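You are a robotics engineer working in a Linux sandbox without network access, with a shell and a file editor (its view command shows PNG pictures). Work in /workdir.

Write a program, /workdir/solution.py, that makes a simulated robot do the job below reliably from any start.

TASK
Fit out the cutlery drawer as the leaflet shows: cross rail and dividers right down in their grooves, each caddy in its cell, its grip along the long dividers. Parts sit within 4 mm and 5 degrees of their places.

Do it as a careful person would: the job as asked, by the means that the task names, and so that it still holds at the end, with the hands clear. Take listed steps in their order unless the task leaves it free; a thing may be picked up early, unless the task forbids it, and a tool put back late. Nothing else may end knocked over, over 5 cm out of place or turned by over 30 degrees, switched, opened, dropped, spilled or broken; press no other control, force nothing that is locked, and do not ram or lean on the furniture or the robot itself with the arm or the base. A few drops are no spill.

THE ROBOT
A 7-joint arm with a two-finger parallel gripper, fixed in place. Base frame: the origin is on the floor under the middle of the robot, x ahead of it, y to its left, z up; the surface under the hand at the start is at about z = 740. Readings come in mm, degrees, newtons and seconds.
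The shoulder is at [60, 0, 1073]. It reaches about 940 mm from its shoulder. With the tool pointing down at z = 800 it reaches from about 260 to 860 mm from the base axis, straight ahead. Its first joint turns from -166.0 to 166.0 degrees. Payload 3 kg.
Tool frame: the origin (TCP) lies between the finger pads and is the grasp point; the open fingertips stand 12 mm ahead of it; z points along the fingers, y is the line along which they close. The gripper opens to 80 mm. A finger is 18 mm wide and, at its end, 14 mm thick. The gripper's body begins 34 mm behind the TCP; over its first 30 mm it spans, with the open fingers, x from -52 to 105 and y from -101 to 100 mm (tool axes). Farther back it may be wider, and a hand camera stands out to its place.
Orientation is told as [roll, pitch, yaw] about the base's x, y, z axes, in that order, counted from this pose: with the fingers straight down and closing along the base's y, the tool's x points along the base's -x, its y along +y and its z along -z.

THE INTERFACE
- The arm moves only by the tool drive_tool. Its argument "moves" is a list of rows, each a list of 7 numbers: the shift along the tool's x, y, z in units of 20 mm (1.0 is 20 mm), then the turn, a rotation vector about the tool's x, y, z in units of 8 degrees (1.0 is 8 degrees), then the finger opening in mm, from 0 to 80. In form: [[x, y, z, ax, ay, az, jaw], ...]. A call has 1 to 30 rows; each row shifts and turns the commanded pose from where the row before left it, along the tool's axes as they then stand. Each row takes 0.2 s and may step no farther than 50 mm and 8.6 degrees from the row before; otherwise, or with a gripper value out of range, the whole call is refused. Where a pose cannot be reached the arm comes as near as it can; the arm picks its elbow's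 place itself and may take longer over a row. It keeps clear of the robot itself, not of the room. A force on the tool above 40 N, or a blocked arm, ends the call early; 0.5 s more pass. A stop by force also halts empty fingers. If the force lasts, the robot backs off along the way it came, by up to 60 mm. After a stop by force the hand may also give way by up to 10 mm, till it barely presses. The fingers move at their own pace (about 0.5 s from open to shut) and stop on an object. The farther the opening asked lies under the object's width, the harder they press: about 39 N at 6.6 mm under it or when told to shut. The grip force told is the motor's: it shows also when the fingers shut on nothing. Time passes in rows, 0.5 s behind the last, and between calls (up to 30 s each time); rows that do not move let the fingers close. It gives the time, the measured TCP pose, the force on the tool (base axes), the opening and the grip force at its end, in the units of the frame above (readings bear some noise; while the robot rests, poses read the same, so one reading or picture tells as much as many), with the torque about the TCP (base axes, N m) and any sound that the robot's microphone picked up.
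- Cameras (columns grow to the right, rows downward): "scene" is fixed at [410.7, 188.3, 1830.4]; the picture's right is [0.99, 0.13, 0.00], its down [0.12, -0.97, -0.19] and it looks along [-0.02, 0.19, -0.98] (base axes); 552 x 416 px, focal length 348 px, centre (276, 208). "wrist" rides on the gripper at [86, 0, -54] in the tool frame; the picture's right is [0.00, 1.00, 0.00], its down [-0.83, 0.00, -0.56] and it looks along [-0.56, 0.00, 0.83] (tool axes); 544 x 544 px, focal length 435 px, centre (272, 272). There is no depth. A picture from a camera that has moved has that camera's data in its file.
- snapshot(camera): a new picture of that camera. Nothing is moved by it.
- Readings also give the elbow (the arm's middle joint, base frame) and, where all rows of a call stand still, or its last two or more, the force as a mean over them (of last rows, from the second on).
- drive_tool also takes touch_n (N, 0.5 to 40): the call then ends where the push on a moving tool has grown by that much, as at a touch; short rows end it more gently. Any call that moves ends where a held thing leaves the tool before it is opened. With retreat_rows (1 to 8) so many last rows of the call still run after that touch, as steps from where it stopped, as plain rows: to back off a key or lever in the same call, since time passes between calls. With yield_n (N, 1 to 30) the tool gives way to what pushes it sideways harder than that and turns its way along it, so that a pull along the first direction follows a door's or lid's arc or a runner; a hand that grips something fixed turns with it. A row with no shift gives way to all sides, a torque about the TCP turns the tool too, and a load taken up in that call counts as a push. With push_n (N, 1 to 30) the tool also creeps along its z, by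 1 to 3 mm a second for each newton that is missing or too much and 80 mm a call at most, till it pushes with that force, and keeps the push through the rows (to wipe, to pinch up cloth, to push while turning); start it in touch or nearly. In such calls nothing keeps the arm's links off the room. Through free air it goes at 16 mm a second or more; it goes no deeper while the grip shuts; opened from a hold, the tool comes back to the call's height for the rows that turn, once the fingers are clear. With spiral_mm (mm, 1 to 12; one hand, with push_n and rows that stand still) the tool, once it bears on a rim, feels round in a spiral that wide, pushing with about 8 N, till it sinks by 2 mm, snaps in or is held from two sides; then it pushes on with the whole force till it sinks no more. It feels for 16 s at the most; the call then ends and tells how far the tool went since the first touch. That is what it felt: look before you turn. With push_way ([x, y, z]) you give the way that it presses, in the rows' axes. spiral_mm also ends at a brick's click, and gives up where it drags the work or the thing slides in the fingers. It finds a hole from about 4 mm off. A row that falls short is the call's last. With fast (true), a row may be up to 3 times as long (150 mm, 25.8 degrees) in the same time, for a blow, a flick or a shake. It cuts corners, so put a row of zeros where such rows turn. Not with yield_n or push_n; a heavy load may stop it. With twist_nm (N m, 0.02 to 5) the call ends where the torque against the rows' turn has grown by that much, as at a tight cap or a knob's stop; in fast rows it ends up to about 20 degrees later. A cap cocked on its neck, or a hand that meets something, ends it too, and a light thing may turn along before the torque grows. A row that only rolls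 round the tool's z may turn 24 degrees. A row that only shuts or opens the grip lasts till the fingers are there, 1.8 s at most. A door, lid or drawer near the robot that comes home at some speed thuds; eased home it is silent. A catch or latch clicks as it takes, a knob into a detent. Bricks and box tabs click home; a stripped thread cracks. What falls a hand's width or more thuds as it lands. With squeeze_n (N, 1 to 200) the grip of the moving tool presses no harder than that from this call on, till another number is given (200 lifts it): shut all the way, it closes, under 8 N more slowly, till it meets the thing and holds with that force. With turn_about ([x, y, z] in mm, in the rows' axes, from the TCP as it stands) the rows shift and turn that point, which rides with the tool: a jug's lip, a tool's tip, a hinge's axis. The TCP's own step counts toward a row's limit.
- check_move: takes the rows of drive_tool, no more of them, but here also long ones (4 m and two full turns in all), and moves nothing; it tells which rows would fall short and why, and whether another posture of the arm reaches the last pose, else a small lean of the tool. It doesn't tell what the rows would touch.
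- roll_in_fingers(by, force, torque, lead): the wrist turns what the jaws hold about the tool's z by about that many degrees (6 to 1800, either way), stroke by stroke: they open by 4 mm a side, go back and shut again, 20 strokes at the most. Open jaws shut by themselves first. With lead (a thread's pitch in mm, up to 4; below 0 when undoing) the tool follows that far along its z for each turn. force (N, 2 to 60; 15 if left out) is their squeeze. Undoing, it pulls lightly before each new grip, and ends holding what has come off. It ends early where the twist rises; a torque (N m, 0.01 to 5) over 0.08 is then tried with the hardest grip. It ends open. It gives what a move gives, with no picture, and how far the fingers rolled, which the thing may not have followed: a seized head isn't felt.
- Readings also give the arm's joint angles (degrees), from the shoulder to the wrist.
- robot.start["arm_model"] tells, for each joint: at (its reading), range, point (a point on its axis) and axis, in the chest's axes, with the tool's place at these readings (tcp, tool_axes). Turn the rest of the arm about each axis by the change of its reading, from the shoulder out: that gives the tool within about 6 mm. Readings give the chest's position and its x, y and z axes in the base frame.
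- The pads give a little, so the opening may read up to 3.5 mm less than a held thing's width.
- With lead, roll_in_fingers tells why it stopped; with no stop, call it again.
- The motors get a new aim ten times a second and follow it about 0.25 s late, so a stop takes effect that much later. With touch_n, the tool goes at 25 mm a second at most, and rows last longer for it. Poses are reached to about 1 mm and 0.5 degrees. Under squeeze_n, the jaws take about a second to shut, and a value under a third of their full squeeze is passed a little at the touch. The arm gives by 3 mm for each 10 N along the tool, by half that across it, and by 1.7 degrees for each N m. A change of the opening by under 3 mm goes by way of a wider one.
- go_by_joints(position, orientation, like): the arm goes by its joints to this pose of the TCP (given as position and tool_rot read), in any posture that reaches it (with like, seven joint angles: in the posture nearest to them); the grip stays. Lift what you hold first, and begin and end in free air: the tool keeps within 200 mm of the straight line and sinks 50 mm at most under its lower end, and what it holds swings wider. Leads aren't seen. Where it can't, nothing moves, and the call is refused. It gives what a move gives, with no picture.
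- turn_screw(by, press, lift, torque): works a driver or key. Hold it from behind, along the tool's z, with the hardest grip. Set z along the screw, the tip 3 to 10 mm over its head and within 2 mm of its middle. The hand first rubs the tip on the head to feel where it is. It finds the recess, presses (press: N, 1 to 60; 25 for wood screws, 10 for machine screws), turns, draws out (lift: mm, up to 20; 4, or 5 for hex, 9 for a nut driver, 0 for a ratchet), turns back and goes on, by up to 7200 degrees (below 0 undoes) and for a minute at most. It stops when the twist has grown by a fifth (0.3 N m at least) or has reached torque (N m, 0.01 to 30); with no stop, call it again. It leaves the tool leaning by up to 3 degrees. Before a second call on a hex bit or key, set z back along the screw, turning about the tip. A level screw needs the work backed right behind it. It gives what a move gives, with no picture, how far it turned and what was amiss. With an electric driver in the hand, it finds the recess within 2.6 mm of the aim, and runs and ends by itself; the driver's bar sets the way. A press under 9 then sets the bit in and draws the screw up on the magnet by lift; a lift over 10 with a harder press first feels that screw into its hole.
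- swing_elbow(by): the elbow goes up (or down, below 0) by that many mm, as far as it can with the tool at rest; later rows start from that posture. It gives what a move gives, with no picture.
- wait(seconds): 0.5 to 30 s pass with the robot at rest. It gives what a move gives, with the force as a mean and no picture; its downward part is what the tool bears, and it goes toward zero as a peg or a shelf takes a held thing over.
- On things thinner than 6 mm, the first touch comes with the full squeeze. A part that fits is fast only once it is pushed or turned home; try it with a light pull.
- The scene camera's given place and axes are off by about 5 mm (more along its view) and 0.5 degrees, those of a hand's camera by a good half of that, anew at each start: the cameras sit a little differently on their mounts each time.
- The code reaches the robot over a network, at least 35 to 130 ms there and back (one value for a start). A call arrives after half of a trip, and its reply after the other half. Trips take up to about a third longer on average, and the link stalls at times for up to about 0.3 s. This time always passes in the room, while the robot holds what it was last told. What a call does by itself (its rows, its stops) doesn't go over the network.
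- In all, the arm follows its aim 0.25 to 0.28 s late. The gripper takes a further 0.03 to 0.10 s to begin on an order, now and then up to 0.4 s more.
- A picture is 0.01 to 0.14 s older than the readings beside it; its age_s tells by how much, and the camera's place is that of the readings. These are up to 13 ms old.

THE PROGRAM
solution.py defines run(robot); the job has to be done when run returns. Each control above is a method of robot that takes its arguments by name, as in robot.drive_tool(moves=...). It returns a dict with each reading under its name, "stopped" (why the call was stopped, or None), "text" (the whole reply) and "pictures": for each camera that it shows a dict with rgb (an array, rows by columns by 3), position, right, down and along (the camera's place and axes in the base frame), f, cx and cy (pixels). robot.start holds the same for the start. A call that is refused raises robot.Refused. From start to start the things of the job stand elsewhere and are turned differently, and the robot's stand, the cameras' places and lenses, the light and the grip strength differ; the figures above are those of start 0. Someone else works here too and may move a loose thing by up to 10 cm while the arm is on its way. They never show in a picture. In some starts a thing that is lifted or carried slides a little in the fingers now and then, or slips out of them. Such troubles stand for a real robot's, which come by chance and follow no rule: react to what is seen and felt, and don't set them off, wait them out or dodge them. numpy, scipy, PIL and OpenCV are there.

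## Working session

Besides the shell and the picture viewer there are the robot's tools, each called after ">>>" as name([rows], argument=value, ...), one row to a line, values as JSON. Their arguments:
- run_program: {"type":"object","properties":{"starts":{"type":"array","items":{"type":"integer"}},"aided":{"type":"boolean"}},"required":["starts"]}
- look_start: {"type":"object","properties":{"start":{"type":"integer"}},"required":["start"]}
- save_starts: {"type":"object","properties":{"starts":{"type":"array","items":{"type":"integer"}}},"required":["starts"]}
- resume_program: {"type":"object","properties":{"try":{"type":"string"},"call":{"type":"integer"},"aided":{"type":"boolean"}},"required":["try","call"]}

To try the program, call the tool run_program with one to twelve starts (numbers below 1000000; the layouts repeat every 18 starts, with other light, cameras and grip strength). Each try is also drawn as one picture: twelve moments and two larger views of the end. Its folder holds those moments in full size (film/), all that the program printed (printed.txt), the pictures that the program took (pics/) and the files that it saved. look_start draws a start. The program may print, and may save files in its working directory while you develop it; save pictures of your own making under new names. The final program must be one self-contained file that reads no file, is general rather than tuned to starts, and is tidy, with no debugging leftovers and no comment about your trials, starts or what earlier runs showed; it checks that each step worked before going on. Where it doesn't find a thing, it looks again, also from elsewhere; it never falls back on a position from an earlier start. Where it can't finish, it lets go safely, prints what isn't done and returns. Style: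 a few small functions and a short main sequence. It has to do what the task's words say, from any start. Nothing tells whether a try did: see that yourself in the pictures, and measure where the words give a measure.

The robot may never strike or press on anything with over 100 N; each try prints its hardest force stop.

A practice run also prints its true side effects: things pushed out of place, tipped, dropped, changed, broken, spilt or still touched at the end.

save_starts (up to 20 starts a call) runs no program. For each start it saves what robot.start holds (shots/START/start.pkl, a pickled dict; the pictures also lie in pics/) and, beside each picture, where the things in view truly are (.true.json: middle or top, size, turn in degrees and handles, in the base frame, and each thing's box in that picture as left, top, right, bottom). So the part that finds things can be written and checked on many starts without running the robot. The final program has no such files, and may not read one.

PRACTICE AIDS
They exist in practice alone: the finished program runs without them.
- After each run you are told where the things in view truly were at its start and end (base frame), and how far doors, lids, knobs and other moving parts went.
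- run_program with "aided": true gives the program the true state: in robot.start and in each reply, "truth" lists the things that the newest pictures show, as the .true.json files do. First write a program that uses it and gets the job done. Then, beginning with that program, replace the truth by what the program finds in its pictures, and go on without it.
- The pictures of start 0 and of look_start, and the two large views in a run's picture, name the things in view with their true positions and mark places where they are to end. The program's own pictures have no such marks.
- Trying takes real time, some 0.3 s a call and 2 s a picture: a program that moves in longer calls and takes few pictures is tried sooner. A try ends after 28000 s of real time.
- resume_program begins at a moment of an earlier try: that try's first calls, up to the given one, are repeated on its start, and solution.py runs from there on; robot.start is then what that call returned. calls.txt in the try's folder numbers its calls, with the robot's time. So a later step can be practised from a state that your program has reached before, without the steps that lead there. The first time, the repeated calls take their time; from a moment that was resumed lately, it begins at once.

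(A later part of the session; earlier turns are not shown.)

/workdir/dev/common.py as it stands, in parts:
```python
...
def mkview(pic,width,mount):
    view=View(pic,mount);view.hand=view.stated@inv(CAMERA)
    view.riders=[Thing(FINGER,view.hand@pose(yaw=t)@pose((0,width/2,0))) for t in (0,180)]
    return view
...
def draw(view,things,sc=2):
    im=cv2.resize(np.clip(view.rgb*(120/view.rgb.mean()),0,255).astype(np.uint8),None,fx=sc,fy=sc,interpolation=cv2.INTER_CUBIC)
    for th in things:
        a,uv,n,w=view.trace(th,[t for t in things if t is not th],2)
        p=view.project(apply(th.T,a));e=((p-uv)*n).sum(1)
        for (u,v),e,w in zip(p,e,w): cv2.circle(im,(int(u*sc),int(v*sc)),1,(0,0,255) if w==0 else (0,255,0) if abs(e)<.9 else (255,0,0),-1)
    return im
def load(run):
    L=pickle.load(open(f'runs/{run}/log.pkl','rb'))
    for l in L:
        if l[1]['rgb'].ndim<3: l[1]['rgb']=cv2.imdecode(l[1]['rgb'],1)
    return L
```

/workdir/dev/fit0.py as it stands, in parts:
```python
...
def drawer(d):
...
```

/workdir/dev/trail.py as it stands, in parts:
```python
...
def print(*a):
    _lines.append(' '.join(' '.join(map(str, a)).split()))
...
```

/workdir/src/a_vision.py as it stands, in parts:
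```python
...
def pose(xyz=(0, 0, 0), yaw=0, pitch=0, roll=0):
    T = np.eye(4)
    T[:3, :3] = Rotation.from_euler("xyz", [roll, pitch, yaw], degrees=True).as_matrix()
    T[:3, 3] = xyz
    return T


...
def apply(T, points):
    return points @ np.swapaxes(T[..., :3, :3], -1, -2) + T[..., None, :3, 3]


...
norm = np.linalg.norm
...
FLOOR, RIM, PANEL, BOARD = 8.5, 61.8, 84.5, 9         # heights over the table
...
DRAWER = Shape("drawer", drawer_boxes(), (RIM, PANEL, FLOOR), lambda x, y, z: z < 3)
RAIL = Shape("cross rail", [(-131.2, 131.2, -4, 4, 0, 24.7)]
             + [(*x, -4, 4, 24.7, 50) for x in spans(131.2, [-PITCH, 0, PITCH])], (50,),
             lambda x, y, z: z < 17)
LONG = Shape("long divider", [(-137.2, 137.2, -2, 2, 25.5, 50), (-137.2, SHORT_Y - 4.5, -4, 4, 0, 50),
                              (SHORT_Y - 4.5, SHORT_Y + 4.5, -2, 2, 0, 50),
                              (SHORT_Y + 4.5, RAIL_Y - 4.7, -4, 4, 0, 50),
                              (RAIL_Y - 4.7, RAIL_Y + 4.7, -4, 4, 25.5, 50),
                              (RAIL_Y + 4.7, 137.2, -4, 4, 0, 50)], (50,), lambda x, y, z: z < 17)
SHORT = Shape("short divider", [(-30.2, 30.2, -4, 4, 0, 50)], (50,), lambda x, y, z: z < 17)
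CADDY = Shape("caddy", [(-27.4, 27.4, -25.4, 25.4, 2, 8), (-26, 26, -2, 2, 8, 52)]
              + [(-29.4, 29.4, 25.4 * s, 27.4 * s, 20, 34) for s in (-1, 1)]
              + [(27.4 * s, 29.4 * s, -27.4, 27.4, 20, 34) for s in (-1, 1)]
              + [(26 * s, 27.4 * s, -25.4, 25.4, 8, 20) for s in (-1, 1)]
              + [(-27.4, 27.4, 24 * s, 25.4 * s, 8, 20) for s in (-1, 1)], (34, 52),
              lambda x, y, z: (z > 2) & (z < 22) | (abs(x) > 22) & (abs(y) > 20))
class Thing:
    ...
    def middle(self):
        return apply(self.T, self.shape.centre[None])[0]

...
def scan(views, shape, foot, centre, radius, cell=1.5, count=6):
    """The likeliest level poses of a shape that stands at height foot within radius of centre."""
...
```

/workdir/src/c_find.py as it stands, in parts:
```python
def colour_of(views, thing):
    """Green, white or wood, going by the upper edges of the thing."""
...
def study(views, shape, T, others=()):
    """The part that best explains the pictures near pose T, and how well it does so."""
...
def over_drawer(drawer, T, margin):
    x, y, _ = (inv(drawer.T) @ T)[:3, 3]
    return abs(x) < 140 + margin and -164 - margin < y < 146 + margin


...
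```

>>> run_program(starts=[0,1,2,3,4,5,6,8,9,10,11,12], aided=true)

```text
start 0: the program ran to its end; ended at 152 s after 75 calls; force stops 0; side effects: none; picture: runs/017_start0/film.png
truly, at the start (base frame, mm): cutlery drawer box middle [462.0, 476.0, 782.0], turned -45.0 degrees; notched cross rail middle [290.0, 646.0, 774.0], turned 53.0 degrees; long divider middle [170.0, 736.0, 774.0], turned 53.0 degrees; long divider middle [210.0, 706.0, 774.0], turned 53.0 degrees; long divider middle [250.0, 676.0, 774.0], turned 53.0 degrees; short divider middle [555.0, 204.0, 774.0], turned 44.0 degrees; short divider middle [611.0, 146.0, 774.0], turned 44.0 degrees; green caddy middle [669.0, 338.0, 775.0], turned 175.0 degrees; white caddy middle [726.0, 196.0, 775.0], turned 82.0 degrees; white caddy middle [760.0, 450.0, 766.0], turned -161.0 degrees; green caddy middle [829.0, 388.0, 766.0], turned -144.0 degrees; cutlery drawer parts board middle [659.0, 248.0, 752.0], turned -46.0 degrees
truly, at the end (base frame, mm): cutlery drawer box middle [462.0, 476.0, 782.0], turned -45.0 degrees; notched cross rail middle [333.0, 620.0, 753.0], turned 52.0 degrees; long divider middle [170.0, 736.0, 774.0], turned 53.0 degrees; long divider middle [210.0, 706.0, 774.0], turned 53.0 degrees; long divider middle [250.0, 676.0, 774.0], turned 53.0 degrees; short divider middle [555.0, 204.0, 774.0], turned 44.0 degrees; short divider middle [475.0, 489.0, 773.0], turned 130.0 degrees; green caddy middle [669.0, 340.0, 775.0], turned 175.0 degrees; white caddy middle [666.0, 111.0, 775.0], turned 71.0 degrees; white caddy middle [760.0, 450.0, 766.0], turned -161.0 degrees; green caddy middle [829.0, 388.0, 766.0], turned -144.0 degrees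; cutlery drawer parts board middle [659.0, 248.0, 752.0], turned -46.0 degrees
truly, parts that move: brown spares box left lid wing turns from 90 (shut) to 0 (open) degrees: 0 at the start, 0 to 0 on the way, 0 at the end
0 seated; []

start 1: the program ran to its end; ended at 154 s after 75 calls; force stops 0; side effects: none; picture: runs/017_start1/film.png
truly, at the start (base frame, mm): cutlery drawer box middle [398.0, 582.0, 782.0], turned -44.0 degrees; notched cross rail middle [189.0, 701.0, 774.0], turned 47.0 degrees; long divider middle [80.0, 804.0, 774.0], turned 47.0 degrees; long divider middle [116.0, 770.0, 774.0], turned 47.0 degrees; long divider middle [152.0, 736.0, 774.0], turned 47.0 degrees; short divider middle [509.0, 262.0, 774.0], turned 37.0 degrees; short divider middle [557.0, 198.0, 774.0], turned 37.0 degrees; green caddy middle [587.0, 333.0, 775.0], turned -53.0 degrees; white caddy middle [711.0, 187.0, 772.0], turned 20.0 degrees; white caddy middle [662.0, 390.0, 775.0], turned -53.0 degrees; green caddy middle [786.0, 305.0, 775.0], turned -177.0 degrees; cutlery drawer parts board middle [134.0, 753.0, 752.0], turned -43.0 degrees
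truly, at the end (base frame, mm): cutlery drawer box middle [398.0, 582.0, 782.0], turned -44.0 degrees; notched cross rail middle [189.0, 701.0, 774.0], turned 47.0 degrees; long divider middle [80.0, 804.0, 774.0], turned 47.0 degrees; long divider middle [116.0, 770.0, 774.0], turned 47.0 degrees; long divider middle [240.0, 692.0, 774.0], turned 46.0 degrees; short divider middle [410.0, 590.0, 773.0], turned 128.0 degrees; short divider middle [557.0, 198.0, 774.0], turned 37.0 degrees; green caddy middle [583.0, 338.0, 775.0], turned -56.0 degrees; white caddy middle [637.0, 28.0, 762.0], turned 45.0 degrees; white caddy middle [662.0, 390.0, 775.0], turned -53.0 degrees; cutlery drawer parts board middle [617.0, 293.0, 752.0], turned -53.0 degrees
truly, parts that move: brown spares box left lid wing turns from 90 (shut) to 0 (open) degrees: 0 at the start, 0 to 0 on the way, 0 at the end; brown spares box left back ear turns from 90 (shut) to 0 (open) degrees: 0 at the start, 0 to 0 on the way, 0 at the end
0 seated; []

start 2: the program ran to its end; ended at 159 s after 77 calls; force stops 0; side effects: none; picture: runs/017_start2/film.png
truly, at the start (base frame, mm): cutlery drawer box middle [472.0, 502.0, 782.0], turned 131.0 degrees; notched cross rail middle [276.0, 651.0, 774.0], turned 51.0 degrees; long divider middle [160.0, 746.0, 774.0], turned 51.0 degrees; long divider middle [199.0, 714.0, 774.0], turned 51.0 degrees; long divider middle [237.0, 683.0, 774.0], turned 51.0 degrees; short divider middle [559.0, 212.0, 774.0], turned 45.0 degrees; short divider middle [615.0, 156.0, 774.0], turned 45.0 degrees; green caddy middle [626.0, 293.0, 775.0], turned -45.0 degrees; white caddy middle [697.0, 223.0, 775.0], turned -45.0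 degrees; white caddy middle [701.0, 392.0, 775.0], turned -140.0 degrees; green caddy middle [775.0, 249.0, 775.0], turned -135.0 degrees; cutlery drawer parts board middle [218.0, 698.0, 752.0], turned -39.0 degrees
truly, at the end (base frame, mm): cutlery drawer box middle [472.0, 502.0, 782.0], turned 131.0 degrees; notched cross rail middle [440.0, 536.0, 784.0], turned 104.0 degrees; long divider middle [160.0, 746.0, 774.0], turned 51.0 degrees; long divider middle [199.0, 714.0, 774.0], turned 51.0 degrees; long divider middle [237.0, 683.0, 774.0], turned 51.0 degrees; short divider middle [558.0, 212.0, 774.0], turned 45.0 degrees; short divider middle [551.0, 293.0, 774.0], turned 82.0 degrees; green caddy middle [626.0, 294.0, 775.0], turned -45.0 degrees; white caddy middle [533.0, 478.0, 777.0], turned -36.0 degrees; white caddy middle [701.0, 392.0, 775.0], turned -140.0 degrees; green caddy middle [775.0, 249.0, 775.0], turned -135.0 degrees; cutlery drawer parts board middle [661.0, 258.0, 752.0], turned -45.0 degrees
0 seated; []

start 3: the program ran to its end; ended at 161 s after 80 calls; force stops 0; side effects: none; picture: runs/017_start3/film.png
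truly, at the start (base frame, mm): cutlery drawer box middle [389.0, 428.0, 782.0], turned -43.0 degrees; notched cross rail middle [195.0, 564.0, 774.0], turned 45.0 degrees; long divider middle [89.0, 671.0, 774.0], turned 45.0 degrees; long divider middle [124.0, 636.0, 774.0], turned 45.0 degrees; long divider middle [160.0, 600.0, 774.0], turned 45.0 degrees; short divider middle [488.0, 141.0, 774.0], turned 45.0 degrees; short divider middle [544.0, 85.0, 774.0], turned 45.0 degrees; green caddy middle [528.0, 212.0, 775.0], turned 123.0 degrees; white caddy middle [651.0, 102.0, 775.0], turned 126.0 degrees; white caddy middle [614.0, 355.0, 775.0], turned 14.0 degrees; green caddy middle [769.0, 245.0, 772.0], turned -152.0 degrees; cutlery drawer parts board middle [142.0, 618.0, 752.0], turned -45.0 degrees
truly, at the end (base frame, mm): cutlery drawer box middle [389.0, 428.0, 782.0], turned -43.0 degrees; notched cross rail middle [383.0, 459.0, 802.0], turned 123.0 degrees; long divider middle [89.0, 671.0, 774.0], turned 45.0 degrees; long divider middle [124.0, 636.0, 774.0], turned 45.0 degrees; long divider middle [160.0, 600.0, 774.0], turned 45.0 degrees; short divider middle [488.0, 141.0, 774.0], turned 45.0 degrees; short divider middle [560.0, 293.0, 753.0], turned -176.0 degrees; green caddy middle [536.0, 189.0, 775.0], turned 103.0 degrees; white caddy middle [548.0, 251.0, 780.0], turned 97.0 degrees; white caddy middle [614.0, 355.0, 775.0], turned 14.0 degrees; cutlery drawer parts board middle [590.0, 187.0, 752.0], turned -45.0 degrees
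0 seated; []

start 4: the program ran to its end; ended at 156 s after 81 calls; force stops 0; side effects: none; picture: runs/017_start4/film.png
truly, at the start (base frame, mm): cutlery drawer box middle [299.0, 410.0, 782.0], turned -44.0 degrees; notched cross rail middle [109.0, 551.0, 774.0], turned 44.0 degrees; long divider middle [4.0, 658.0, 774.0], turned 44.0 degrees; long divider middle [39.0, 622.0, 774.0], turned 44.0 degrees; long divider middle [74.0, 586.0, 774.0], turned 44.0 degrees; short divider middle [425.0, 121.0, 774.0], turned 46.0 degrees; short divider middle [483.0, 66.0, 774.0], turned 46.0 degrees; green caddy middle [511.0, 206.0, 775.0], turned 135.0 degrees; white caddy middle [654.0, 91.0, 772.0], turned 36.0 degrees; white caddy middle [497.0, 294.0, 775.0], turned -50.0 degrees; green caddy middle [653.0, 213.0, 775.0], turned 62.0 degrees; cutlery drawer parts board middle [527.0, 169.0, 752.0], turned -44.0 degrees
truly, at the end (base frame, mm): cutlery drawer box middle [299.0, 410.0, 782.0], turned -44.0 degrees; notched cross rail middle [109.0, 551.0, 774.0], turned 44.0 degrees; long divider middle [4.0, 658.0, 774.0], turned 44.0 degrees; long divider middle [25.0, 637.0, 769.0], turned 44.0 degrees; long divider middle [74.0, 586.0, 774.0], turned 44.0 degrees; white caddy middle [654.0, 91.0, 772.0], turned 36.0 degrees; white caddy middle [323.0, 429.0, 774.0], turned -45.0 degrees; cutlery drawer parts board middle [527.0, 169.0, 752.0], turned -44.0 degrees; cutlery drawer leaflet middle [586.0, 657.0, 873.0], turned -53.0 degrees
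0 seated; []

start 5: the program ran to its end; ended at 178 s after 81 calls; force stops 0; side effects: none; picture: runs/017_start5/film.png
truly, at the start (base frame, mm): cutlery drawer box middle [382.0, 490.0, 782.0], turned -42.0 degrees; notched cross rail middle [200.0, 644.0, 774.0], turned 44.0 degrees; long divider middle [95.0, 751.0, 774.0], turned 44.0 degrees; long divider middle [130.0, 715.0, 774.0], turned 44.0 degrees; long divider middle [165.0, 680.0, 774.0], turned 44.0 degrees; short divider middle [488.0, 212.0, 774.0], turned 45.0 degrees; short divider middle [544.0, 156.0, 774.0], turned 45.0 degrees; green caddy middle [549.0, 328.0, 775.0], turned -146.0 degrees; white caddy middle [653.0, 195.0, 775.0], turned -73.0 degrees; white caddy middle [656.0, 450.0, 771.0], turned -90.0 degrees; green caddy middle [744.0, 290.0, 775.0], turned 93.0 degrees; cutlery drawer parts board middle [590.0, 258.0, 752.0], turned -45.0 degrees
truly, at the end (base frame, mm): cutlery drawer box middle [382.0, 490.0, 782.0], turned -42.0 degrees; notched cross rail middle [228.0, 642.0, 805.0], turned 101.0 degrees; long divider middle [338.0, 555.0, 800.0], turned 46.0 degrees; long divider middle [130.0, 715.0, 774.0], turned 44.0 degrees; long divider middle [165.0, 680.0, 774.0], turned 44.0 degrees; short divider middle [488.0, 212.0, 774.0], turned 45.0 degrees; short divider middle [544.0, 156.0, 774.0], turned 45.0 degrees; green caddy middle [549.0, 328.0, 775.0], turned -146.0 degrees; white caddy middle [424.0, 478.0, 774.0], turned -46.0 degrees; white caddy middle [656.0, 450.0, 771.0], turned -90.0 degrees; green caddy middle [744.0, 290.0, 775.0], turned 93.0 degrees; cutlery drawer leaflet middle [652.0, 668.0, 873.0], turned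 -45.0 degrees; cutlery drawer parts board middle [590.0, 258.0, 752.0], turned -45.0 degrees
truly, parts that move: brown spares box left lid wing turns from 90 (shut) to 0 (open) degrees: 0 at the start, 0 to 0 on the way, 0 at the end
0 seated; []

start 6: the program ran to its end; ended at 160 s after 77 calls; force stops 0; side effects: none; picture: runs/017_start6/film.png
truly, at the start (base frame, mm): cutlery drawer box middle [260.0, 443.0, 782.0], turned -44.0 degrees; notched cross rail middle [136.0, 651.0, 774.0], turned 49.0 degrees; long divider middle [23.0, 750.0, 774.0], turned 49.0 degrees; long divider middle [61.0, 717.0, 774.0], turned 49.0 degrees; long divider middle [98.0, 684.0, 774.0], turned 49.0 degrees; short divider middle [405.0, 125.0, 774.0], turned 52.0 degrees; short divider middle [468.0, 76.0, 774.0], turned 52.0 degrees; green caddy middle [478.0, 188.0, 775.0], turned 91.0 degrees; white caddy middle [600.0, 236.0, 775.0], turned -65.0 degrees; white caddy middle [497.0, 348.0, 775.0], turned -161.0 degrees; green caddy middle [645.0, 337.0, 766.0], turned -100.0 degrees; cutlery drawer parts board middle [501.0, 183.0, 752.0], turned -38.0 degrees
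truly, at the end (base frame, mm): cutlery drawer box middle [260.0, 443.0, 782.0], turned -44.0 degrees; notched cross rail middle [255.0, 544.0, 787.0], turned 84.0 degrees; long divider middle [23.0, 750.0, 774.0], turned 49.0 degrees; long divider middle [61.0, 717.0, 774.0], turned 49.0 degrees; long divider middle [98.0, 684.0, 774.0], turned 49.0 degrees; short divider middle [366.0, 272.0, 744.0], turned 64.0 degrees; short divider middle [468.0, 76.0, 774.0], turned 52.0 degrees; green caddy middle [478.0, 188.0, 775.0], turned 91.0 degrees; white caddy middle [317.0, 443.0, 774.0], turned 151.0 degrees; cutlery drawer leaflet middle [464.0, 749.0, 873.0], turned -51.0 degrees; cutlery drawer parts board middle [501.0, 183.0, 752.0], turned -38.0 degrees
0 seated; []

start 8: the program ran to its end; ended at 154 s after 77 calls; force stops 0; side effects: none; picture: runs/017_start8/film.png
truly, at the start (base frame, mm): cutlery drawer box middle [378.0, 419.0, 782.0], turned -44.0 degrees; notched cross rail middle [225.0, 597.0, 774.0], turned 44.0 degrees; long divider middle [120.0, 705.0, 774.0], turned 44.0 degrees; long divider middle [155.0, 669.0, 774.0], turned 44.0 degrees; long divider middle [190.0, 633.0, 774.0], turned 44.0 degrees; short divider middle [488.0, 142.0, 774.0], turned 45.0 degrees; short divider middle [544.0, 85.0, 774.0], turned 45.0 degrees; green caddy middle [477.0, 204.0, 775.0], turned 151.0 degrees; white caddy middle [636.0, 108.0, 775.0], turned -111.0 degrees; white caddy middle [643.0, 328.0, 775.0], turned 11.0 degrees; green caddy middle [726.0, 182.0, 775.0], turned 158.0 degrees; cutlery drawer parts board middle [590.0, 188.0, 752.0], turned -45.0 degrees
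truly, at the end (base frame, mm): cutlery drawer box middle [378.0, 419.0, 782.0], turned -44.0 degrees; notched cross rail middle [225.0, 597.0, 774.0], turned 44.0 degrees; long divider middle [120.0, 705.0, 774.0], turned 44.0 degrees; long divider middle [155.0, 669.0, 774.0], turned 44.0 degrees; long divider middle [284.0, 542.0, 765.0], turned 44.0 degrees; short divider middle [438.0, 235.0, 750.0], turned 52.0 degrees; short divider middle [544.0, 85.0, 774.0], turned 45.0 degrees; green caddy middle [483.0, 198.0, 775.0], turned 145.0 degrees; white caddy middle [597.0, 160.0, 775.0], turned -102.0 degrees; white caddy middle [643.0, 328.0, 775.0], turned 11.0 degrees; green caddy middle [726.0, 182.0, 775.0], turned 158.0 degrees; cutlery drawer parts board middle [590.0, 188.0, 752.0], turned -45.0 degrees
0 seated; []

start 9: the program ran to its end; ended at 160 s after 79 calls; force stops 0; side effects: none; picture: runs/017_start9/film.png
truly, at the start (base frame, mm): cutlery drawer box middle [271.0, 514.0, 782.0], turned -40.0 degrees; notched cross rail middle [106.0, 682.0, 774.0], turned 46.0 degrees; long divider middle [-2.0, 786.0, 774.0], turned 46.0 degrees; long divider middle [34.0, 751.0, 774.0], turned 46.0 degrees; long divider middle [70.0, 716.0, 774.0], turned 46.0 degrees; short divider middle [420.0, 216.0, 774.0], turned 51.0 degrees; short divider middle [483.0, 166.0, 774.0], turned 51.0 degrees; green caddy middle [447.0, 319.0, 775.0], turned -119.0 degrees; white caddy middle [595.0, 171.0, 775.0], turned -75.0 degrees; white caddy middle [539.0, 378.0, 775.0], turned -39.0 degrees; green caddy middle [687.0, 300.0, 775.0], turned 162.0 degrees; cutlery drawer parts board middle [52.0, 734.0, 752.0], turned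 -44.0 degrees
truly, at the end (base frame, mm): cutlery drawer box middle [271.0, 514.0, 782.0], turned -40.0 degrees; notched cross rail middle [107.0, 681.0, 774.0], turned 46.0 degrees; long divider middle [-1.0, 786.0, 774.0], turned 46.0 degrees; long divider middle [165.0, 638.0, 765.0], turned 50.0 degrees; long divider middle [71.0, 716.0, 774.0], turned 46.0 degrees; short divider middle [337.0, 460.0, 752.0], turned 112.0 degrees; short divider middle [483.0, 166.0, 774.0], turned 51.0 degrees; green caddy middle [434.0, 325.0, 775.0], turned -131.0 degrees; white caddy middle [488.0, 287.0, 775.0], turned -56.0 degrees; white caddy middle [539.0, 378.0, 775.0], turned -39.0 degrees; green caddy middle [687.0, 300.0, 775.0], turned 162.0 degrees; cutlery drawer parts board middle [518.0, 273.0, 752.0], turned -39.0 degrees
truly, parts that move: brown spares box left lid wing turns from 90 (shut) to 0 (open) degrees: 0 at the start, 0 to 0 on the way, 0 at the end
0 seated; []

start 10: the program ran to its end; ended at 137 s after 68 calls; force stops 0; side effects: none; picture: runs/017_start10/film.png
truly, at the start (base frame, mm): cutlery drawer box middle [347.0, 510.0, 782.0], turned 139.0 degrees; notched cross rail middle [185.0, 700.0, 774.0], turned 48.0 degrees; long divider middle [73.0, 800.0, 774.0], turned 48.0 degrees; long divider middle [110.0, 767.0, 774.0], turned 48.0 degrees; long divider middle [147.0, 733.0, 774.0], turned 48.0 degrees; short divider middle [453.0, 247.0, 774.0], turned 45.0 degrees; short divider middle [509.0, 191.0, 774.0], turned 45.0 degrees; green caddy middle [520.0, 329.0, 775.0], turned -45.0 degrees; white caddy middle [585.0, 151.0, 775.0], turned -83.0 degrees; white caddy middle [587.0,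 396.0, 775.0], turned -45.0 degrees; green caddy middle [677.0, 297.0, 775.0], turned -90.0 degrees; cutlery drawer parts board middle [555.0, 293.0, 752.0], turned -45.0 degrees
truly, at the end (base frame, mm): cutlery drawer box middle [347.0, 510.0, 782.0], turned 139.0 degrees; notched cross rail middle [198.0, 684.0, 783.0], turned 55.0 degrees; long divider middle [73.0, 801.0, 774.0], turned 48.0 degrees; long divider middle [110.0, 767.0, 774.0], turned 48.0 degrees; long divider middle [147.0, 733.0, 774.0], turned 48.0 degrees; short divider middle [453.0, 247.0, 774.0], turned 45.0 degrees; short divider middle [350.0, 461.0, 773.0], turned 133.0 degrees; green caddy middle [520.0, 329.0, 775.0], turned -45.0 degrees; white caddy middle [571.0, 220.0, 775.0], turned -80.0 degrees; white caddy middle [587.0, 396.0, 775.0], turned -45.0 degrees; green caddy middle [677.0, 297.0, 775.0], turned -90.0 degrees; cutlery drawer parts board middle [555.0, 293.0, 752.0], turned -45.0 degrees
0 seated; ["the caddy isn't where it was"]

start 11: the program ran to its end; ended at 161 s after 77 calls; force stops 0; side effects: none; picture: runs/017_start11/film.png
truly, at the start (base frame, mm): cutlery drawer box middle [360.0, 540.0, 782.0], turned -43.0 degrees; notched cross rail middle [198.0, 710.0, 774.0], turned 43.0 degrees; long divider middle [95.0, 819.0, 774.0], turned 43.0 degrees; long divider middle [129.0, 783.0, 774.0], turned 43.0 degrees; long divider middle [163.0, 746.0, 774.0], turned 43.0 degrees; short divider middle [460.0, 227.0, 774.0], turned 51.0 degrees; short divider middle [522.0, 177.0, 774.0], turned 51.0 degrees; green caddy middle [482.0, 317.0, 775.0], turned -14.0 degrees; white caddy middle [568.0, 235.0, 775.0],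 turned -130.0 degrees; white caddy middle [552.0, 433.0, 775.0], turned -82.0 degrees; green caddy middle [679.0, 356.0, 775.0], turned 168.0 degrees; cutlery drawer parts board middle [556.0, 284.0, 752.0], turned -39.0 degrees
truly, at the end (base frame, mm): cutlery drawer box middle [360.0, 540.0, 782.0], turned -43.0 degrees; notched cross rail middle [197.0, 710.0, 774.0], turned 43.0 degrees; long divider middle [360.0, 575.0, 827.0], turned 47.0 degrees; long divider middle [129.0, 783.0, 774.0], turned 43.0 degrees; long divider middle [163.0, 746.0, 774.0], turned 43.0 degrees; short divider middle [460.0, 227.0, 774.0], turned 51.0 degrees; short divider middle [400.0, 484.0, 773.0], turned 117.0 degrees; green caddy middle [480.0, 317.0, 775.0], turned -12.0 degrees; white caddy middle [710.0, 219.0, 766.0], turned -127.0 degrees; white caddy middle [552.0, 433.0, 775.0], turned -82.0 degrees; green caddy middle [679.0, 356.0, 775.0], turned 168.0 degrees; cutlery drawer parts board middle [556.0, 284.0, 752.0], turned -39.0 degrees
0 seated; []

start 12: the program ran to its end; ended at 154 s after 77 calls; force stops 0; side effects: none; picture: runs/017_start12/film.png
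truly, at the start (base frame, mm): cutlery drawer box middle [388.0, 425.0, 782.0], turned -46.0 degrees; notched cross rail middle [210.0, 564.0, 774.0], turned 46.0 degrees; long divider middle [103.0, 669.0, 774.0], turned 46.0 degrees; long divider middle [138.0, 634.0, 774.0], turned 46.0 degrees; long divider middle [174.0, 599.0, 774.0], turned 46.0 degrees; short divider middle [478.0, 138.0, 774.0], turned 45.0 degrees; short divider middle [534.0, 82.0, 774.0], turned 45.0 degrees; green caddy middle [541.0, 200.0, 775.0], turned -7.0 degrees; white caddy middle [610.0, 123.0, 775.0], turned -158.0 degrees; white caddy middle [651.0, 357.0, 771.0], turned 61.0 degrees; green caddy middle [752.0, 235.0, 774.0], turned 161.0 degrees; cutlery drawer parts board middle [156.0, 617.0, 752.0], turned -44.0 degrees
truly, at the end (base frame, mm): cutlery drawer box middle [388.0, 425.0, 782.0], turned -46.0 degrees; notched cross rail middle [279.0, 545.0, 796.0], turned 71.0 degrees; long divider middle [103.0, 669.0, 774.0], turned 46.0 degrees; long divider middle [139.0, 634.0, 774.0], turned 46.0 degrees; long divider middle [174.0, 599.0, 774.0], turned 46.0 degrees; short divider middle [484.0, 143.0, 774.0], turned 44.0 degrees; short divider middle [534.0, 82.0, 774.0], turned 45.0 degrees; green caddy middle [536.0, 203.0, 775.0], turned -8.0 degrees; white caddy middle [613.0, 151.0, 775.0], turned -94.0 degrees; white caddy middle [651.0, 357.0, 771.0], turned 61.0 degrees; green caddy middle [752.0, 235.0, 774.0], turned 161.0 degrees; cutlery drawer parts board middle [581.0, 184.0, 752.0], turned -45.0 degrees
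0 seated; []
```

```bash
cd /workdir; cat > dev/cases.py <<'EOF'
exec(open('dev/common.py').read())
SH={s.name:s for s in (RAIL,LONG,SHORT,CADDY)}
def cases(pat='runs/017_start*'):
    out=[]
    for d in sorted(glob.glob(pat),key=lambda d:(d[:8],int(d.split('start')[1]))):
        L=load(d[5:])
        for name,spot,DT,loose,i in pickle.load(open(d+'/cases.pkl','rb')):
            out.append(dict(run=d[5:],shape=SH[name],spot=spot,drawer=Thing(DRAWER,DT),loose=[Thing(SH[n],T) for n,T in loose],pics=L[i:i+3],before=L[:i]))
    return out
def views_of(c): return [mkview(p[1],p[2],p[3]) for p in c['pics']]
def sheet(ims,cols,out):
    h,w=ims[0].shape[:2]; M=np.zeros((h*((len(ims)+cols-1)//cols),w*cols,3),np.uint8)
    for k,im in enumerate(ims): M[k//cols*h:k//cols*h+h,k%cols*w:k%cols*w+w]=im
    Image.fromarray(M).save(out)
EOF
python3 - <<'EOF'
exec(open('dev/cases.py').read())
C=cases(); ims=[]
for k,c in enumerate(C):
    if c['shape'] in (RAIL,LONG):
        im=draw(views_of(c)[0],[],1)[:440]; cv2.putText(im,f"{k} {c['run'][4:]} {c['shape'].name}",(5,15),0,.5,(0,255,255)); ims.append(cv2.resize(im,None,fx=.85,fy=.85,interpolation=cv2.INTER_AREA))
sheet(ims,4,'/tmp/a.png')
EOF
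grep -h "DROP\|TROUBLE\|seek" runs/017_start5/log.txt runs/017_start4/log.txt | cut -c1-300
```

```text
seek long divider [('wood', [0.65, 0.88, 0.73], array([130.1, 716.4, 773.7])), ('wood', [0.58, 0.82, 0.7], array([165.4, 680.5, 775. ])), ('wood', [0.59, 0.89, 0.7], array([ 95.4, 752. , 772.8]))]
DROP long divider 8 9 [399.2 509.5 879.6]
seek short divider []
seek short divider [('wood', [0.76], array([126.4, 711.5, 773.4])), ('wood', [0.84], array([271.7, 714.6, 774.8])), ('wood', [0.87], array([127.9, 574.1, 773.4])), ('wood', [0.73], array([222.1, 666.2, 774.5])), ('wood', [0.81], array([ 54.3, 641. , 773.6]))]
DROP short divider 8 12 [344.4 529. 874.4]
seek caddy [('green', [0.69, 0.45], array([549.9, 328.6, 775.5])), ('green', [0.64, 0.41], array([744.4, 290.5, 776.5])), ('white', [0.83, 0.44], array([653.6, 196.1, 776.7])), ('white', [0.75, 0.46], array([657. , 450.3, 772.2])), ('wood', [0.37, 0.64], array([681.4, 547.9, 762.3]))]
DROP caddy 9 10 [391.8 520.8 877.4]
seek long divider [('wood', [0.64, 0.93, 0.75], array([ 39.4, 621.6, 773.2])), ('wood', [0.54, 0.82, 0.67], array([ 4.6, 657.2, 773. ])), ('wood', [0.59, 0.79, 0.67], array([ 74.7, 585.8, 774.1]))]
DROP long divider 1 8 [142.9 549.5 862.9]
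seek short divider [('wood', [0.71], array([484.2, 65.2, 774.3]))]
DROP short divider 4 11 [384.6 269.4 868.2]
seek caddy [('green', [0.69, 0.47], array([511.3, 204.6, 776.7])), ('green', [0.66, 0.38], array([654.5, 212.4, 775.1])), ('white', [0.81, 0.49], array([497.2, 292.9, 776.3])), ('white', [0.77, 0.55], array([653.9, 90.4, 774.2]))]
DROP caddy 6 6 [306.1 438.8 878.5]
```

View /tmp/a.png

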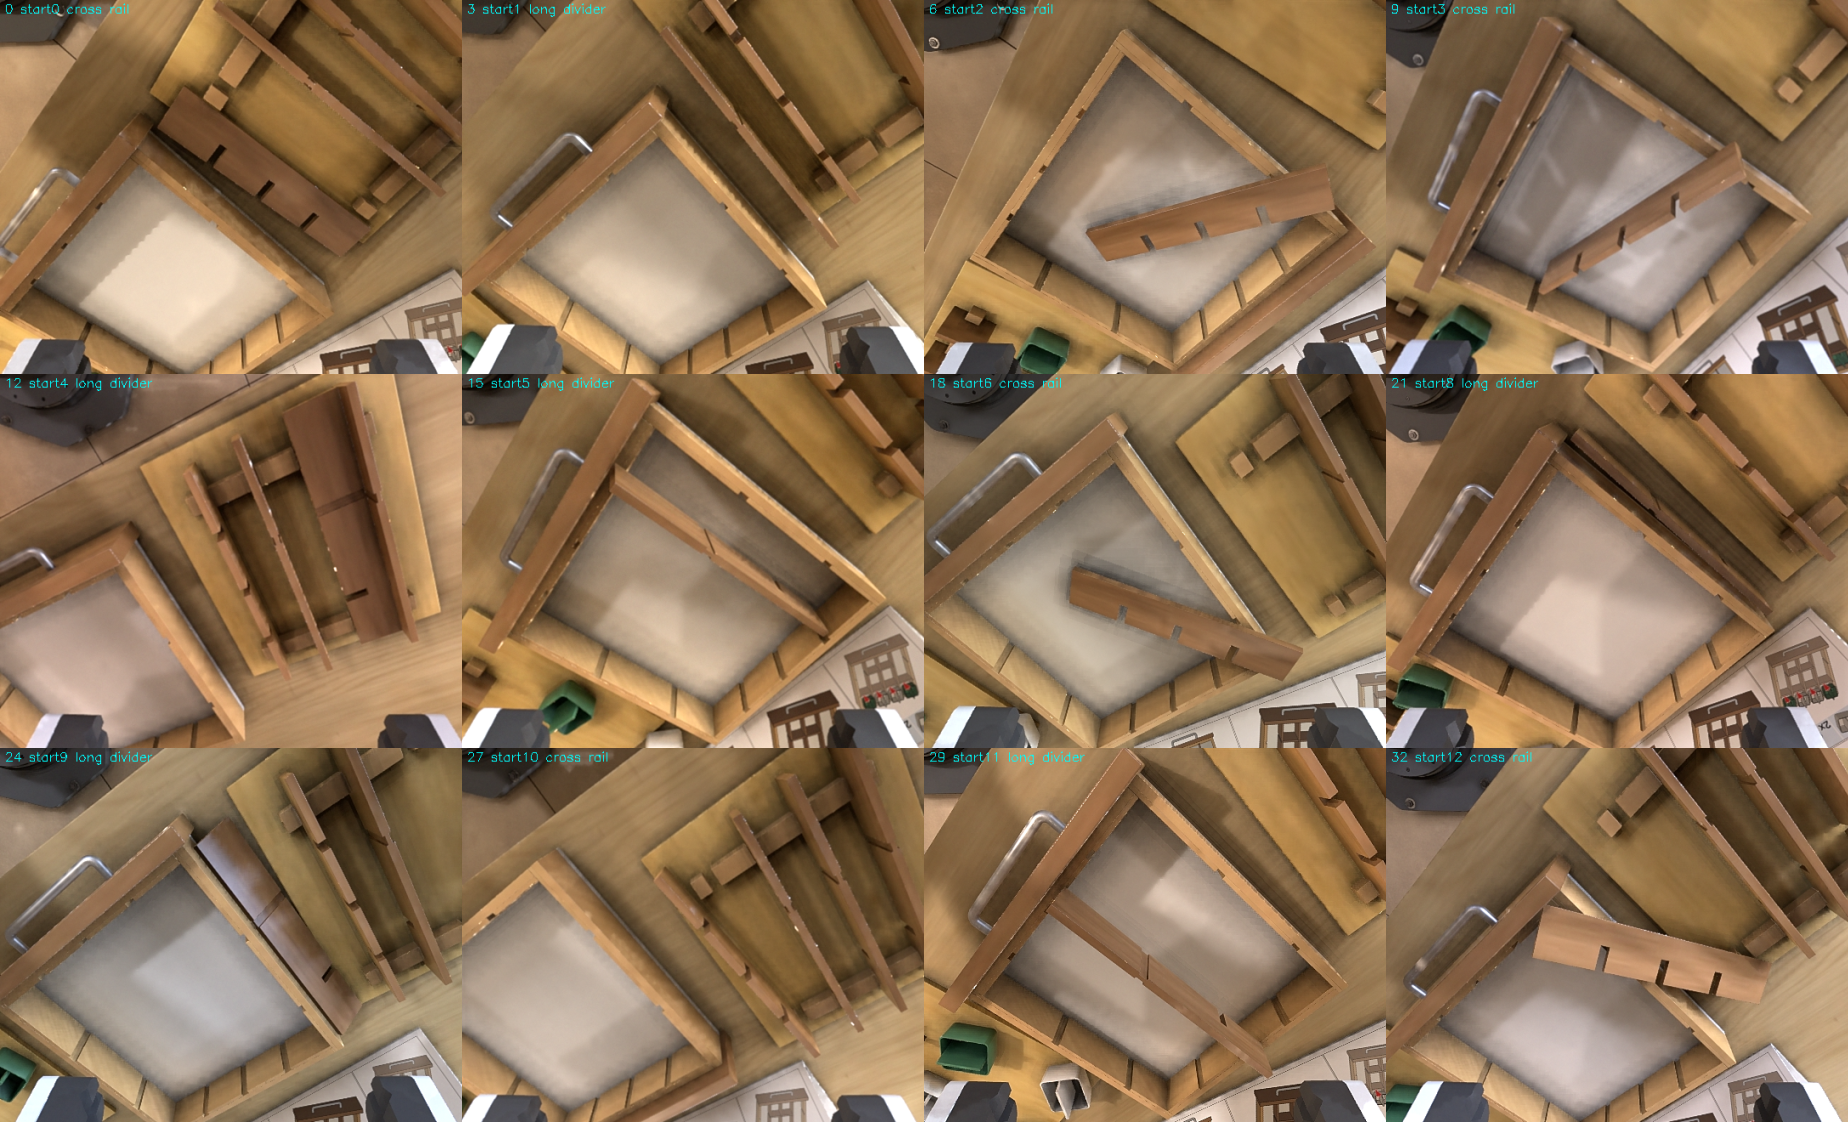

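```bash
cd /workdir; python3 - <<'EOF'
exec(open('dev/cases.py').read())
C=cases(); ims=[]
for k,c in enumerate(C):
    if c['shape'] in (SHORT,CADDY):
        im=draw(views_of(c)[0],[],1)[60:480,40:500].copy(); cv2.putText(im,f"{k} {c['run'][4:]} {c['shape'].name}",(5,15),0,.6,(0,255,255),2); ims.append(cv2.resize(im,None,fx=.65,fy=.65,interpolation=cv2.INTER_AREA))
sheet(ims,6,'/tmp/a.png')
EOF
```

```text
(no output)
```

View /tmp/a.png

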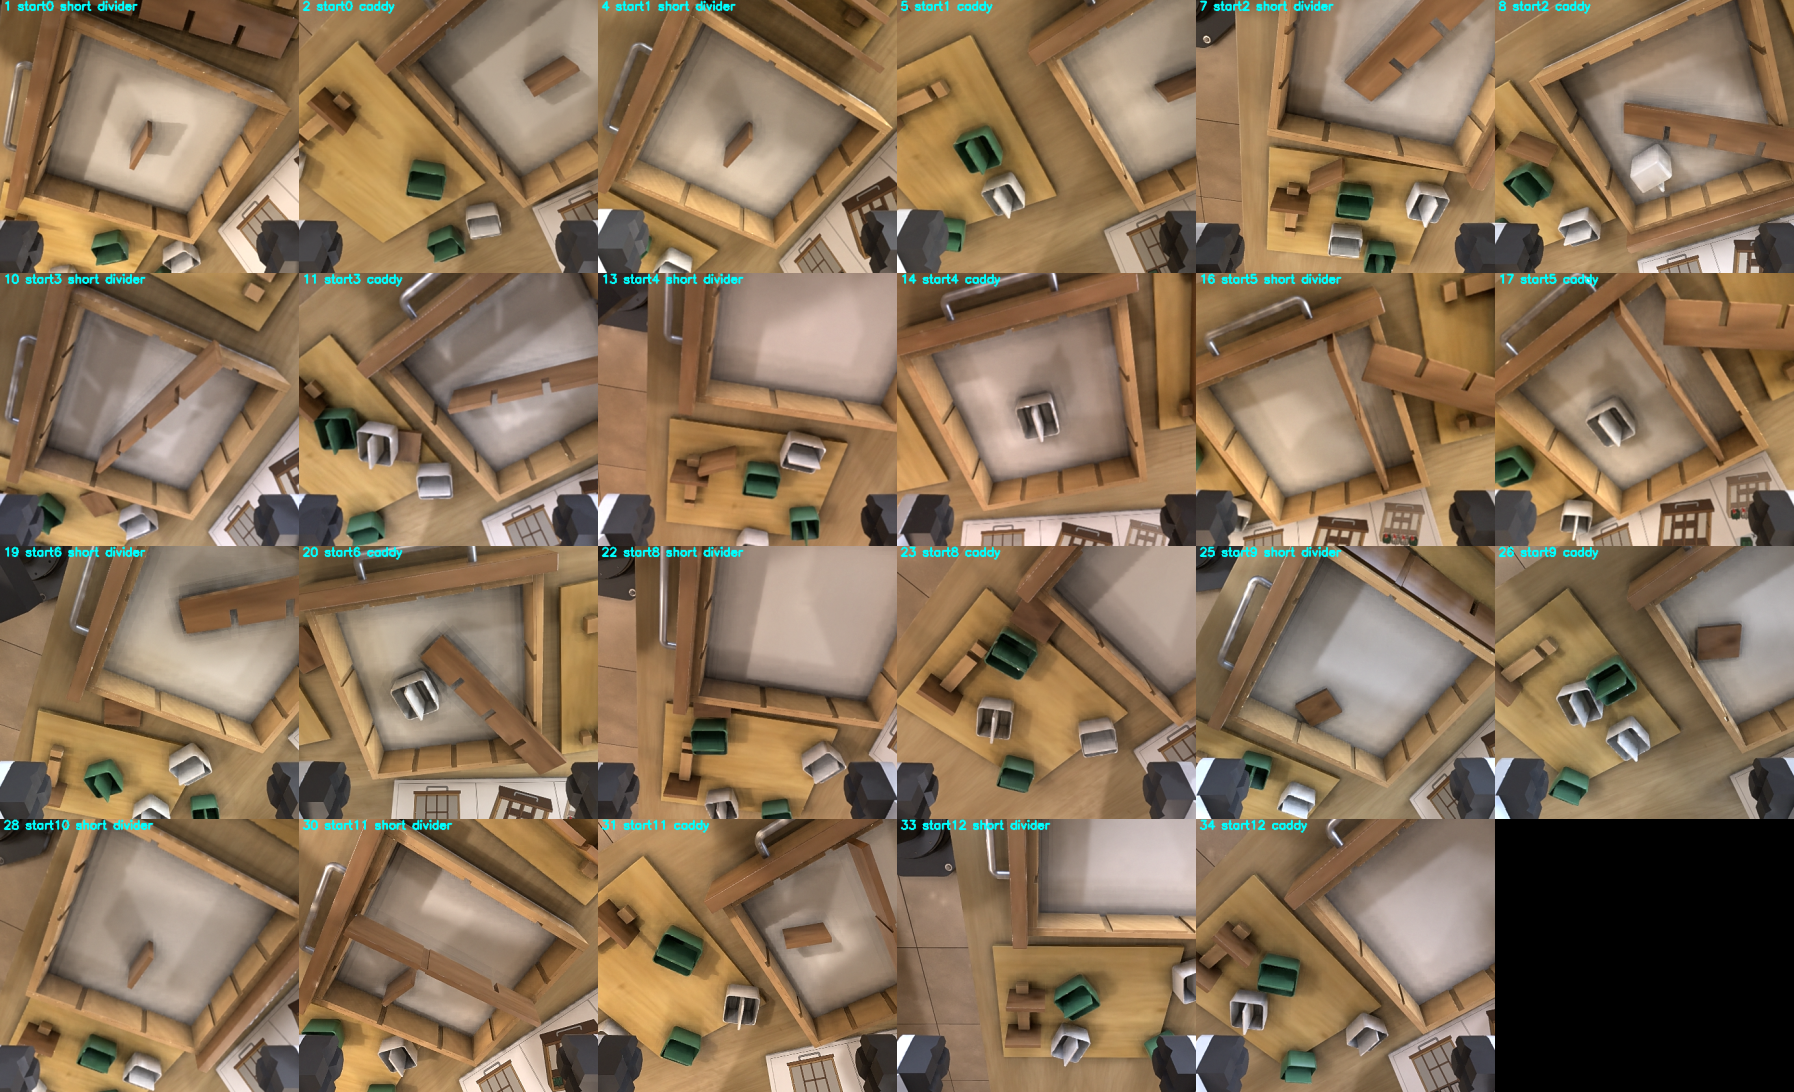

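```bash
cd /workdir; cat > dev/surveys.py <<'EOF'
exec(open('dev/cases.py').read())
import re
def surveys(pats=('runs/014_*','runs/015_*','runs/017_*')):
    out=[]
    for pat in pats:
      for d in sorted(glob.glob(pat)):
        lines=open(d+'/log.txt').read().split('\n'); L=None; idx=[]; DT=None
        for l in lines:
            if l.startswith('#'): idx.append(int(l[1:]))
            m=re.match(r'drawer [\d.]+ \[(.*?)\] ([-\d.]+) mount',l)
            if m: DT=pose([float(x) for x in m[1].split()],float(m[2]))
            if l.startswith('seek'):
                L=L or load(d[5:]); pics=[L[i] for i in idx[-2:]]
                tr={}
                for p in pics:
                    for t in p[4] or []: tr[(t['name'],tuple(t['centre']))]=t
                out.append(dict(run=d[5:],i=idx[-2],shape=SH[re.match(r'seek (.*?) \[',l)[1]],pics=pics,drawer=Thing(DRAWER,DT),truth=list(tr.values())))
    return out
def spot_of(c):
    v=views_of(c)[0]; o=v.T[:3,3]; a=v.T[:3,2]; p=o+a*(780-o[2])/a[2]
    return min(apply(c['drawer'].T,np.array([[330,0,40],[-330,0,40]])),key=lambda s:norm(s-p))
def label(c,part):
    for t in c['truth']:
        if norm(np.array(t['centre'])-part.middle())<6 and part.shape.name.split()[-1] in t['name'] and part.shape.name.split()[0] in t['name']: return t
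EOF
cat > dev/t_short.py <<'EOF'
exec(open('dev/surveys.py').read())
ims=[]
for c in surveys():
    if c['shape'] is not SHORT: continue
    views=views_of(c); drawer=c['drawer']; res=[]
    for k,T in enumerate(scan(views,SHORT,drawer.T[2,3]+BOARD,spot_of(c),280,count=60)):
        if over_drawer(drawer,T,12) or colour_of(views,Thing(SHORT,T))!='wood': continue
        p=study(views,SHORT,T,[drawer]); res.append((k,p,label(c,p) is not None))
        if len(res)>9: break
    n=sum('short' in t['name'] and not over_drawer(drawer,pose(t['centre']),0) for t in c['truth'])
    print(c['run'],c['i'],n,'T',[(k,round(float(p.quality),2)) for k,p,l in res if l],'F',sorted([round(float(p.quality),2) for k,p,l in res if not l])[::-1][:3])
    if c['run'] in('017_start5','017_start4') and n:
        ims+=[draw(v,[p for k,p,l in res if l],1) for v in views]
sheet(ims,4,'/tmp/a.png')
EOF
python3 dev/t_short.py
```

```text
Traceback (most recent call last):
  File "/workdir/dev/t_short.py", line 3, in <module>
    for c in surveys():
             ~~~~~~~^^
  File "<string>", line 7, in surveys
FileNotFoundError: [Errno 2] No such file or directory: 'runs/014_start0/log.txt'
```

View /tmp/a.png

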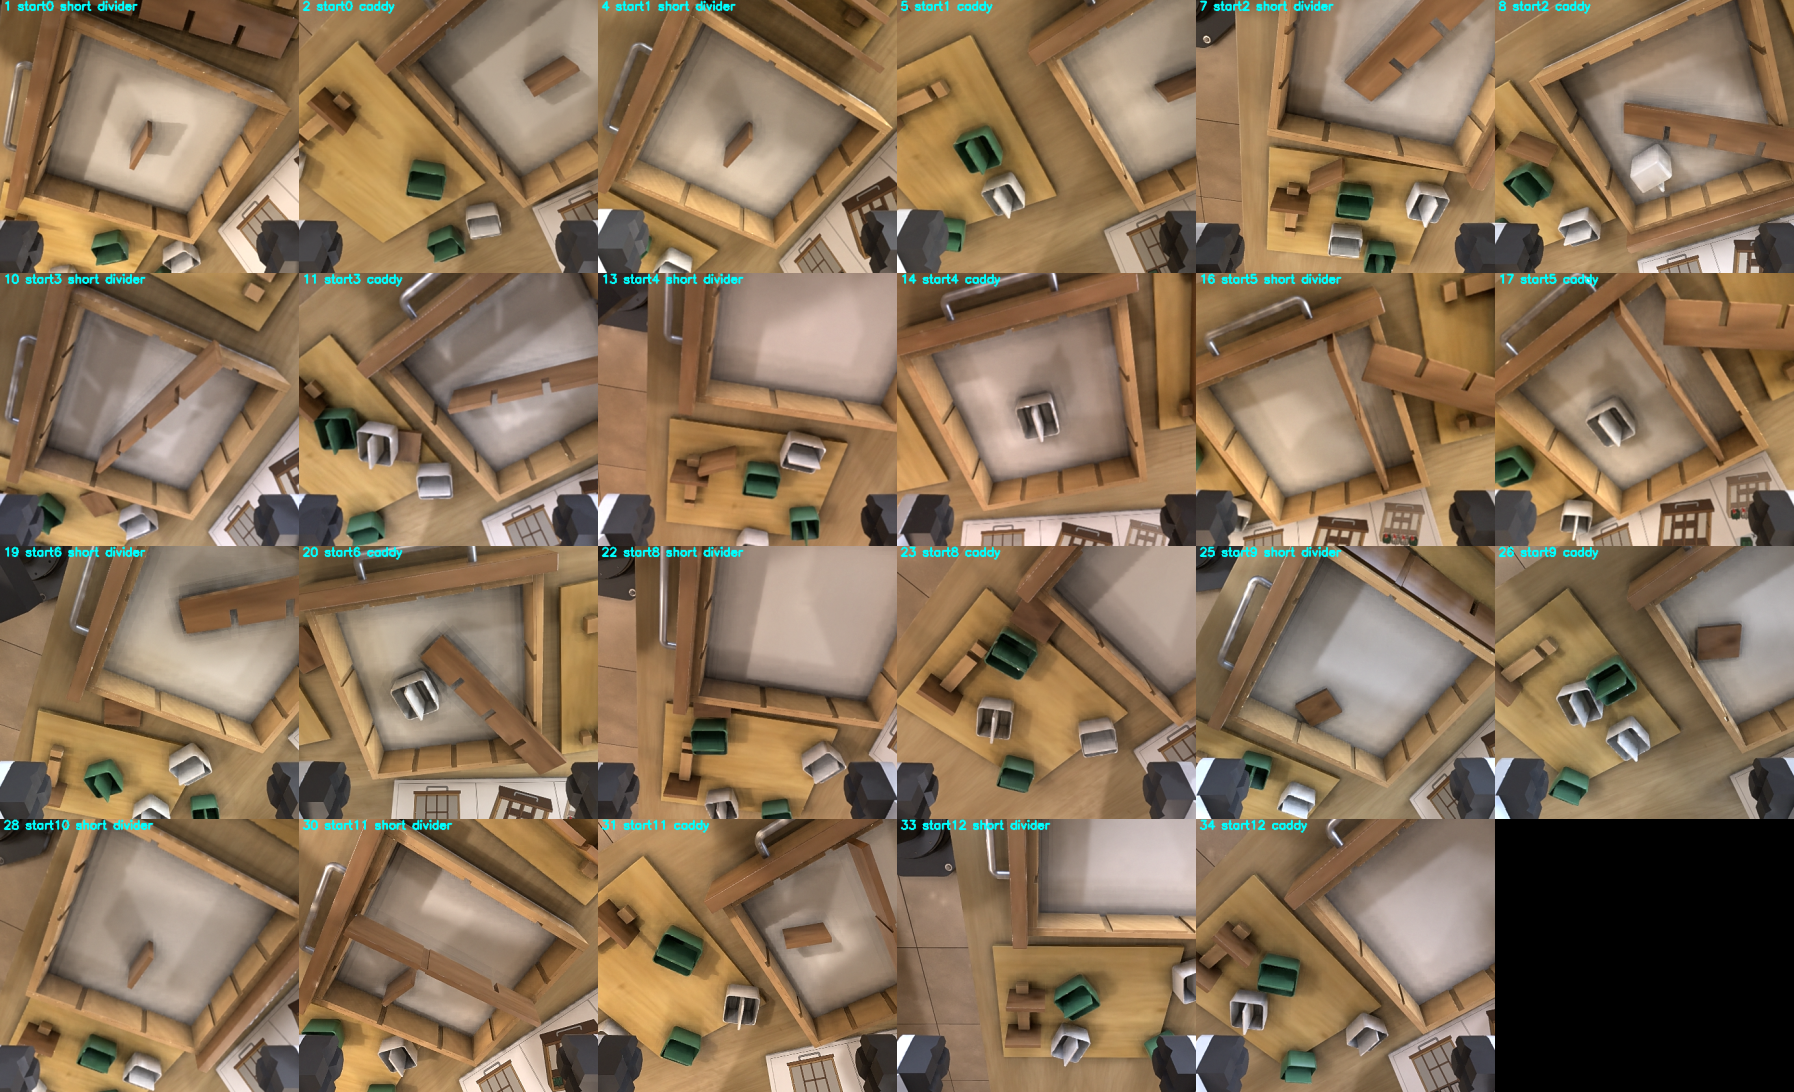

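```bash
cd /workdir; sed -i "s/'runs\/014_\*',//" dev/surveys.py; python3 dev/t_short.py
```

```text
015_start10 30 2 T [(1, 0.88)] F [0.68, 0.51, 0.48]
015_start10 37 1 T [(25, 0.67)] F [0.7, 0.49, 0.49]
015_start11 30 2 T [(21, 0.92)] F [0.77, 0.76, 0.7]
015_start11 38 1 T [(4, 0.93)] F [0.65, 0.6, 0.52]
015_start12 30 2 T [(13, 0.89)] F [0.73, 0.68, 0.51]
015_start12 38 1 T [(16, 0.88)] F [0.55, 0.54, 0.51]
015_start13 30 2 T [(1, 0.94), (28, 0.82)] F [0.58, 0.51, 0.47]
015_start14 30 2 T [(2, 0.95), (25, 0.88)] F [0.6, 0.53, 0.47]
015_start15 30 2 T [(10, 0.83)] F [0.78, 0.68, 0.62]
015_start15 38 1 T [] F [0.68, 0.66, 0.63]
015_start15 41 1 T [(16, 0.83)] F [0.79, 0.68, 0.6]
015_start16 30 2 T [(2, 0.76), (20, 0.87)] F [0.63, 0.6, 0.51]
015_start5 30 2 T [(54, 0.75)] F [0.63, 0.62, 0.59]
015_start5 32 2 T [] F [0.53, 0.45, 0.43]
015_start5 34 2 T [(8, 0.77), (16, 0.75)] F [0.49, 0.47, 0.44]
015_start8 30 2 T [(2, 0.88), (13, 0.89)] F [0.55, 0.54, 0.53]
017_start0 13 2 T [(1, 0.92), (4, 0.92), (11, 0.87)] F [0.74, 0.52, 0.51]
017_start1 13 2 T [(5, 0.86), (11, 0.74)] F [0.61, 0.6, 0.59]
017_start10 13 2 T [(1, 0.79), (16, 0.77)] F [0.59, 0.5, 0.5]
017_start11 13 2 T [(0, 0.95), (7, 0.95), (13, 0.94)] F [0.68, 0.67, 0.56]
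017_start12 13 2 T [(14, 0.89), (18, 0.88)] F [0.63, 0.61, 0.49]
017_start2 13 2 T [(0, 0.95), (3, 0.85), (8, 0.95)] F [0.48, 0.34]
017_start3 13 2 T [(2, 0.78), (31, 0.84)] F [0.6, 0.54, 0.53]
017_start4 13 2 T [(0, 0.72)] F [0.56, 0.54, 0.49]
017_start5 13 2 T [(35, 0.78)] F [0.61, 0.55, 0.51]
017_start5 15 2 T [] F [0.85, 0.79, 0.77]
017_start6 13 2 T [(1, 0.78), (35, 0.86)] F [0.6, 0.52, 0.49]
017_start8 13 2 T [(0, 0.82), (7, 0.91)] F [0.54, 0.53, 0.52]
017_start9 13 2 T [(0, 0.75), (14, 0.87)] F [0.49, 0.49, 0.45]
```

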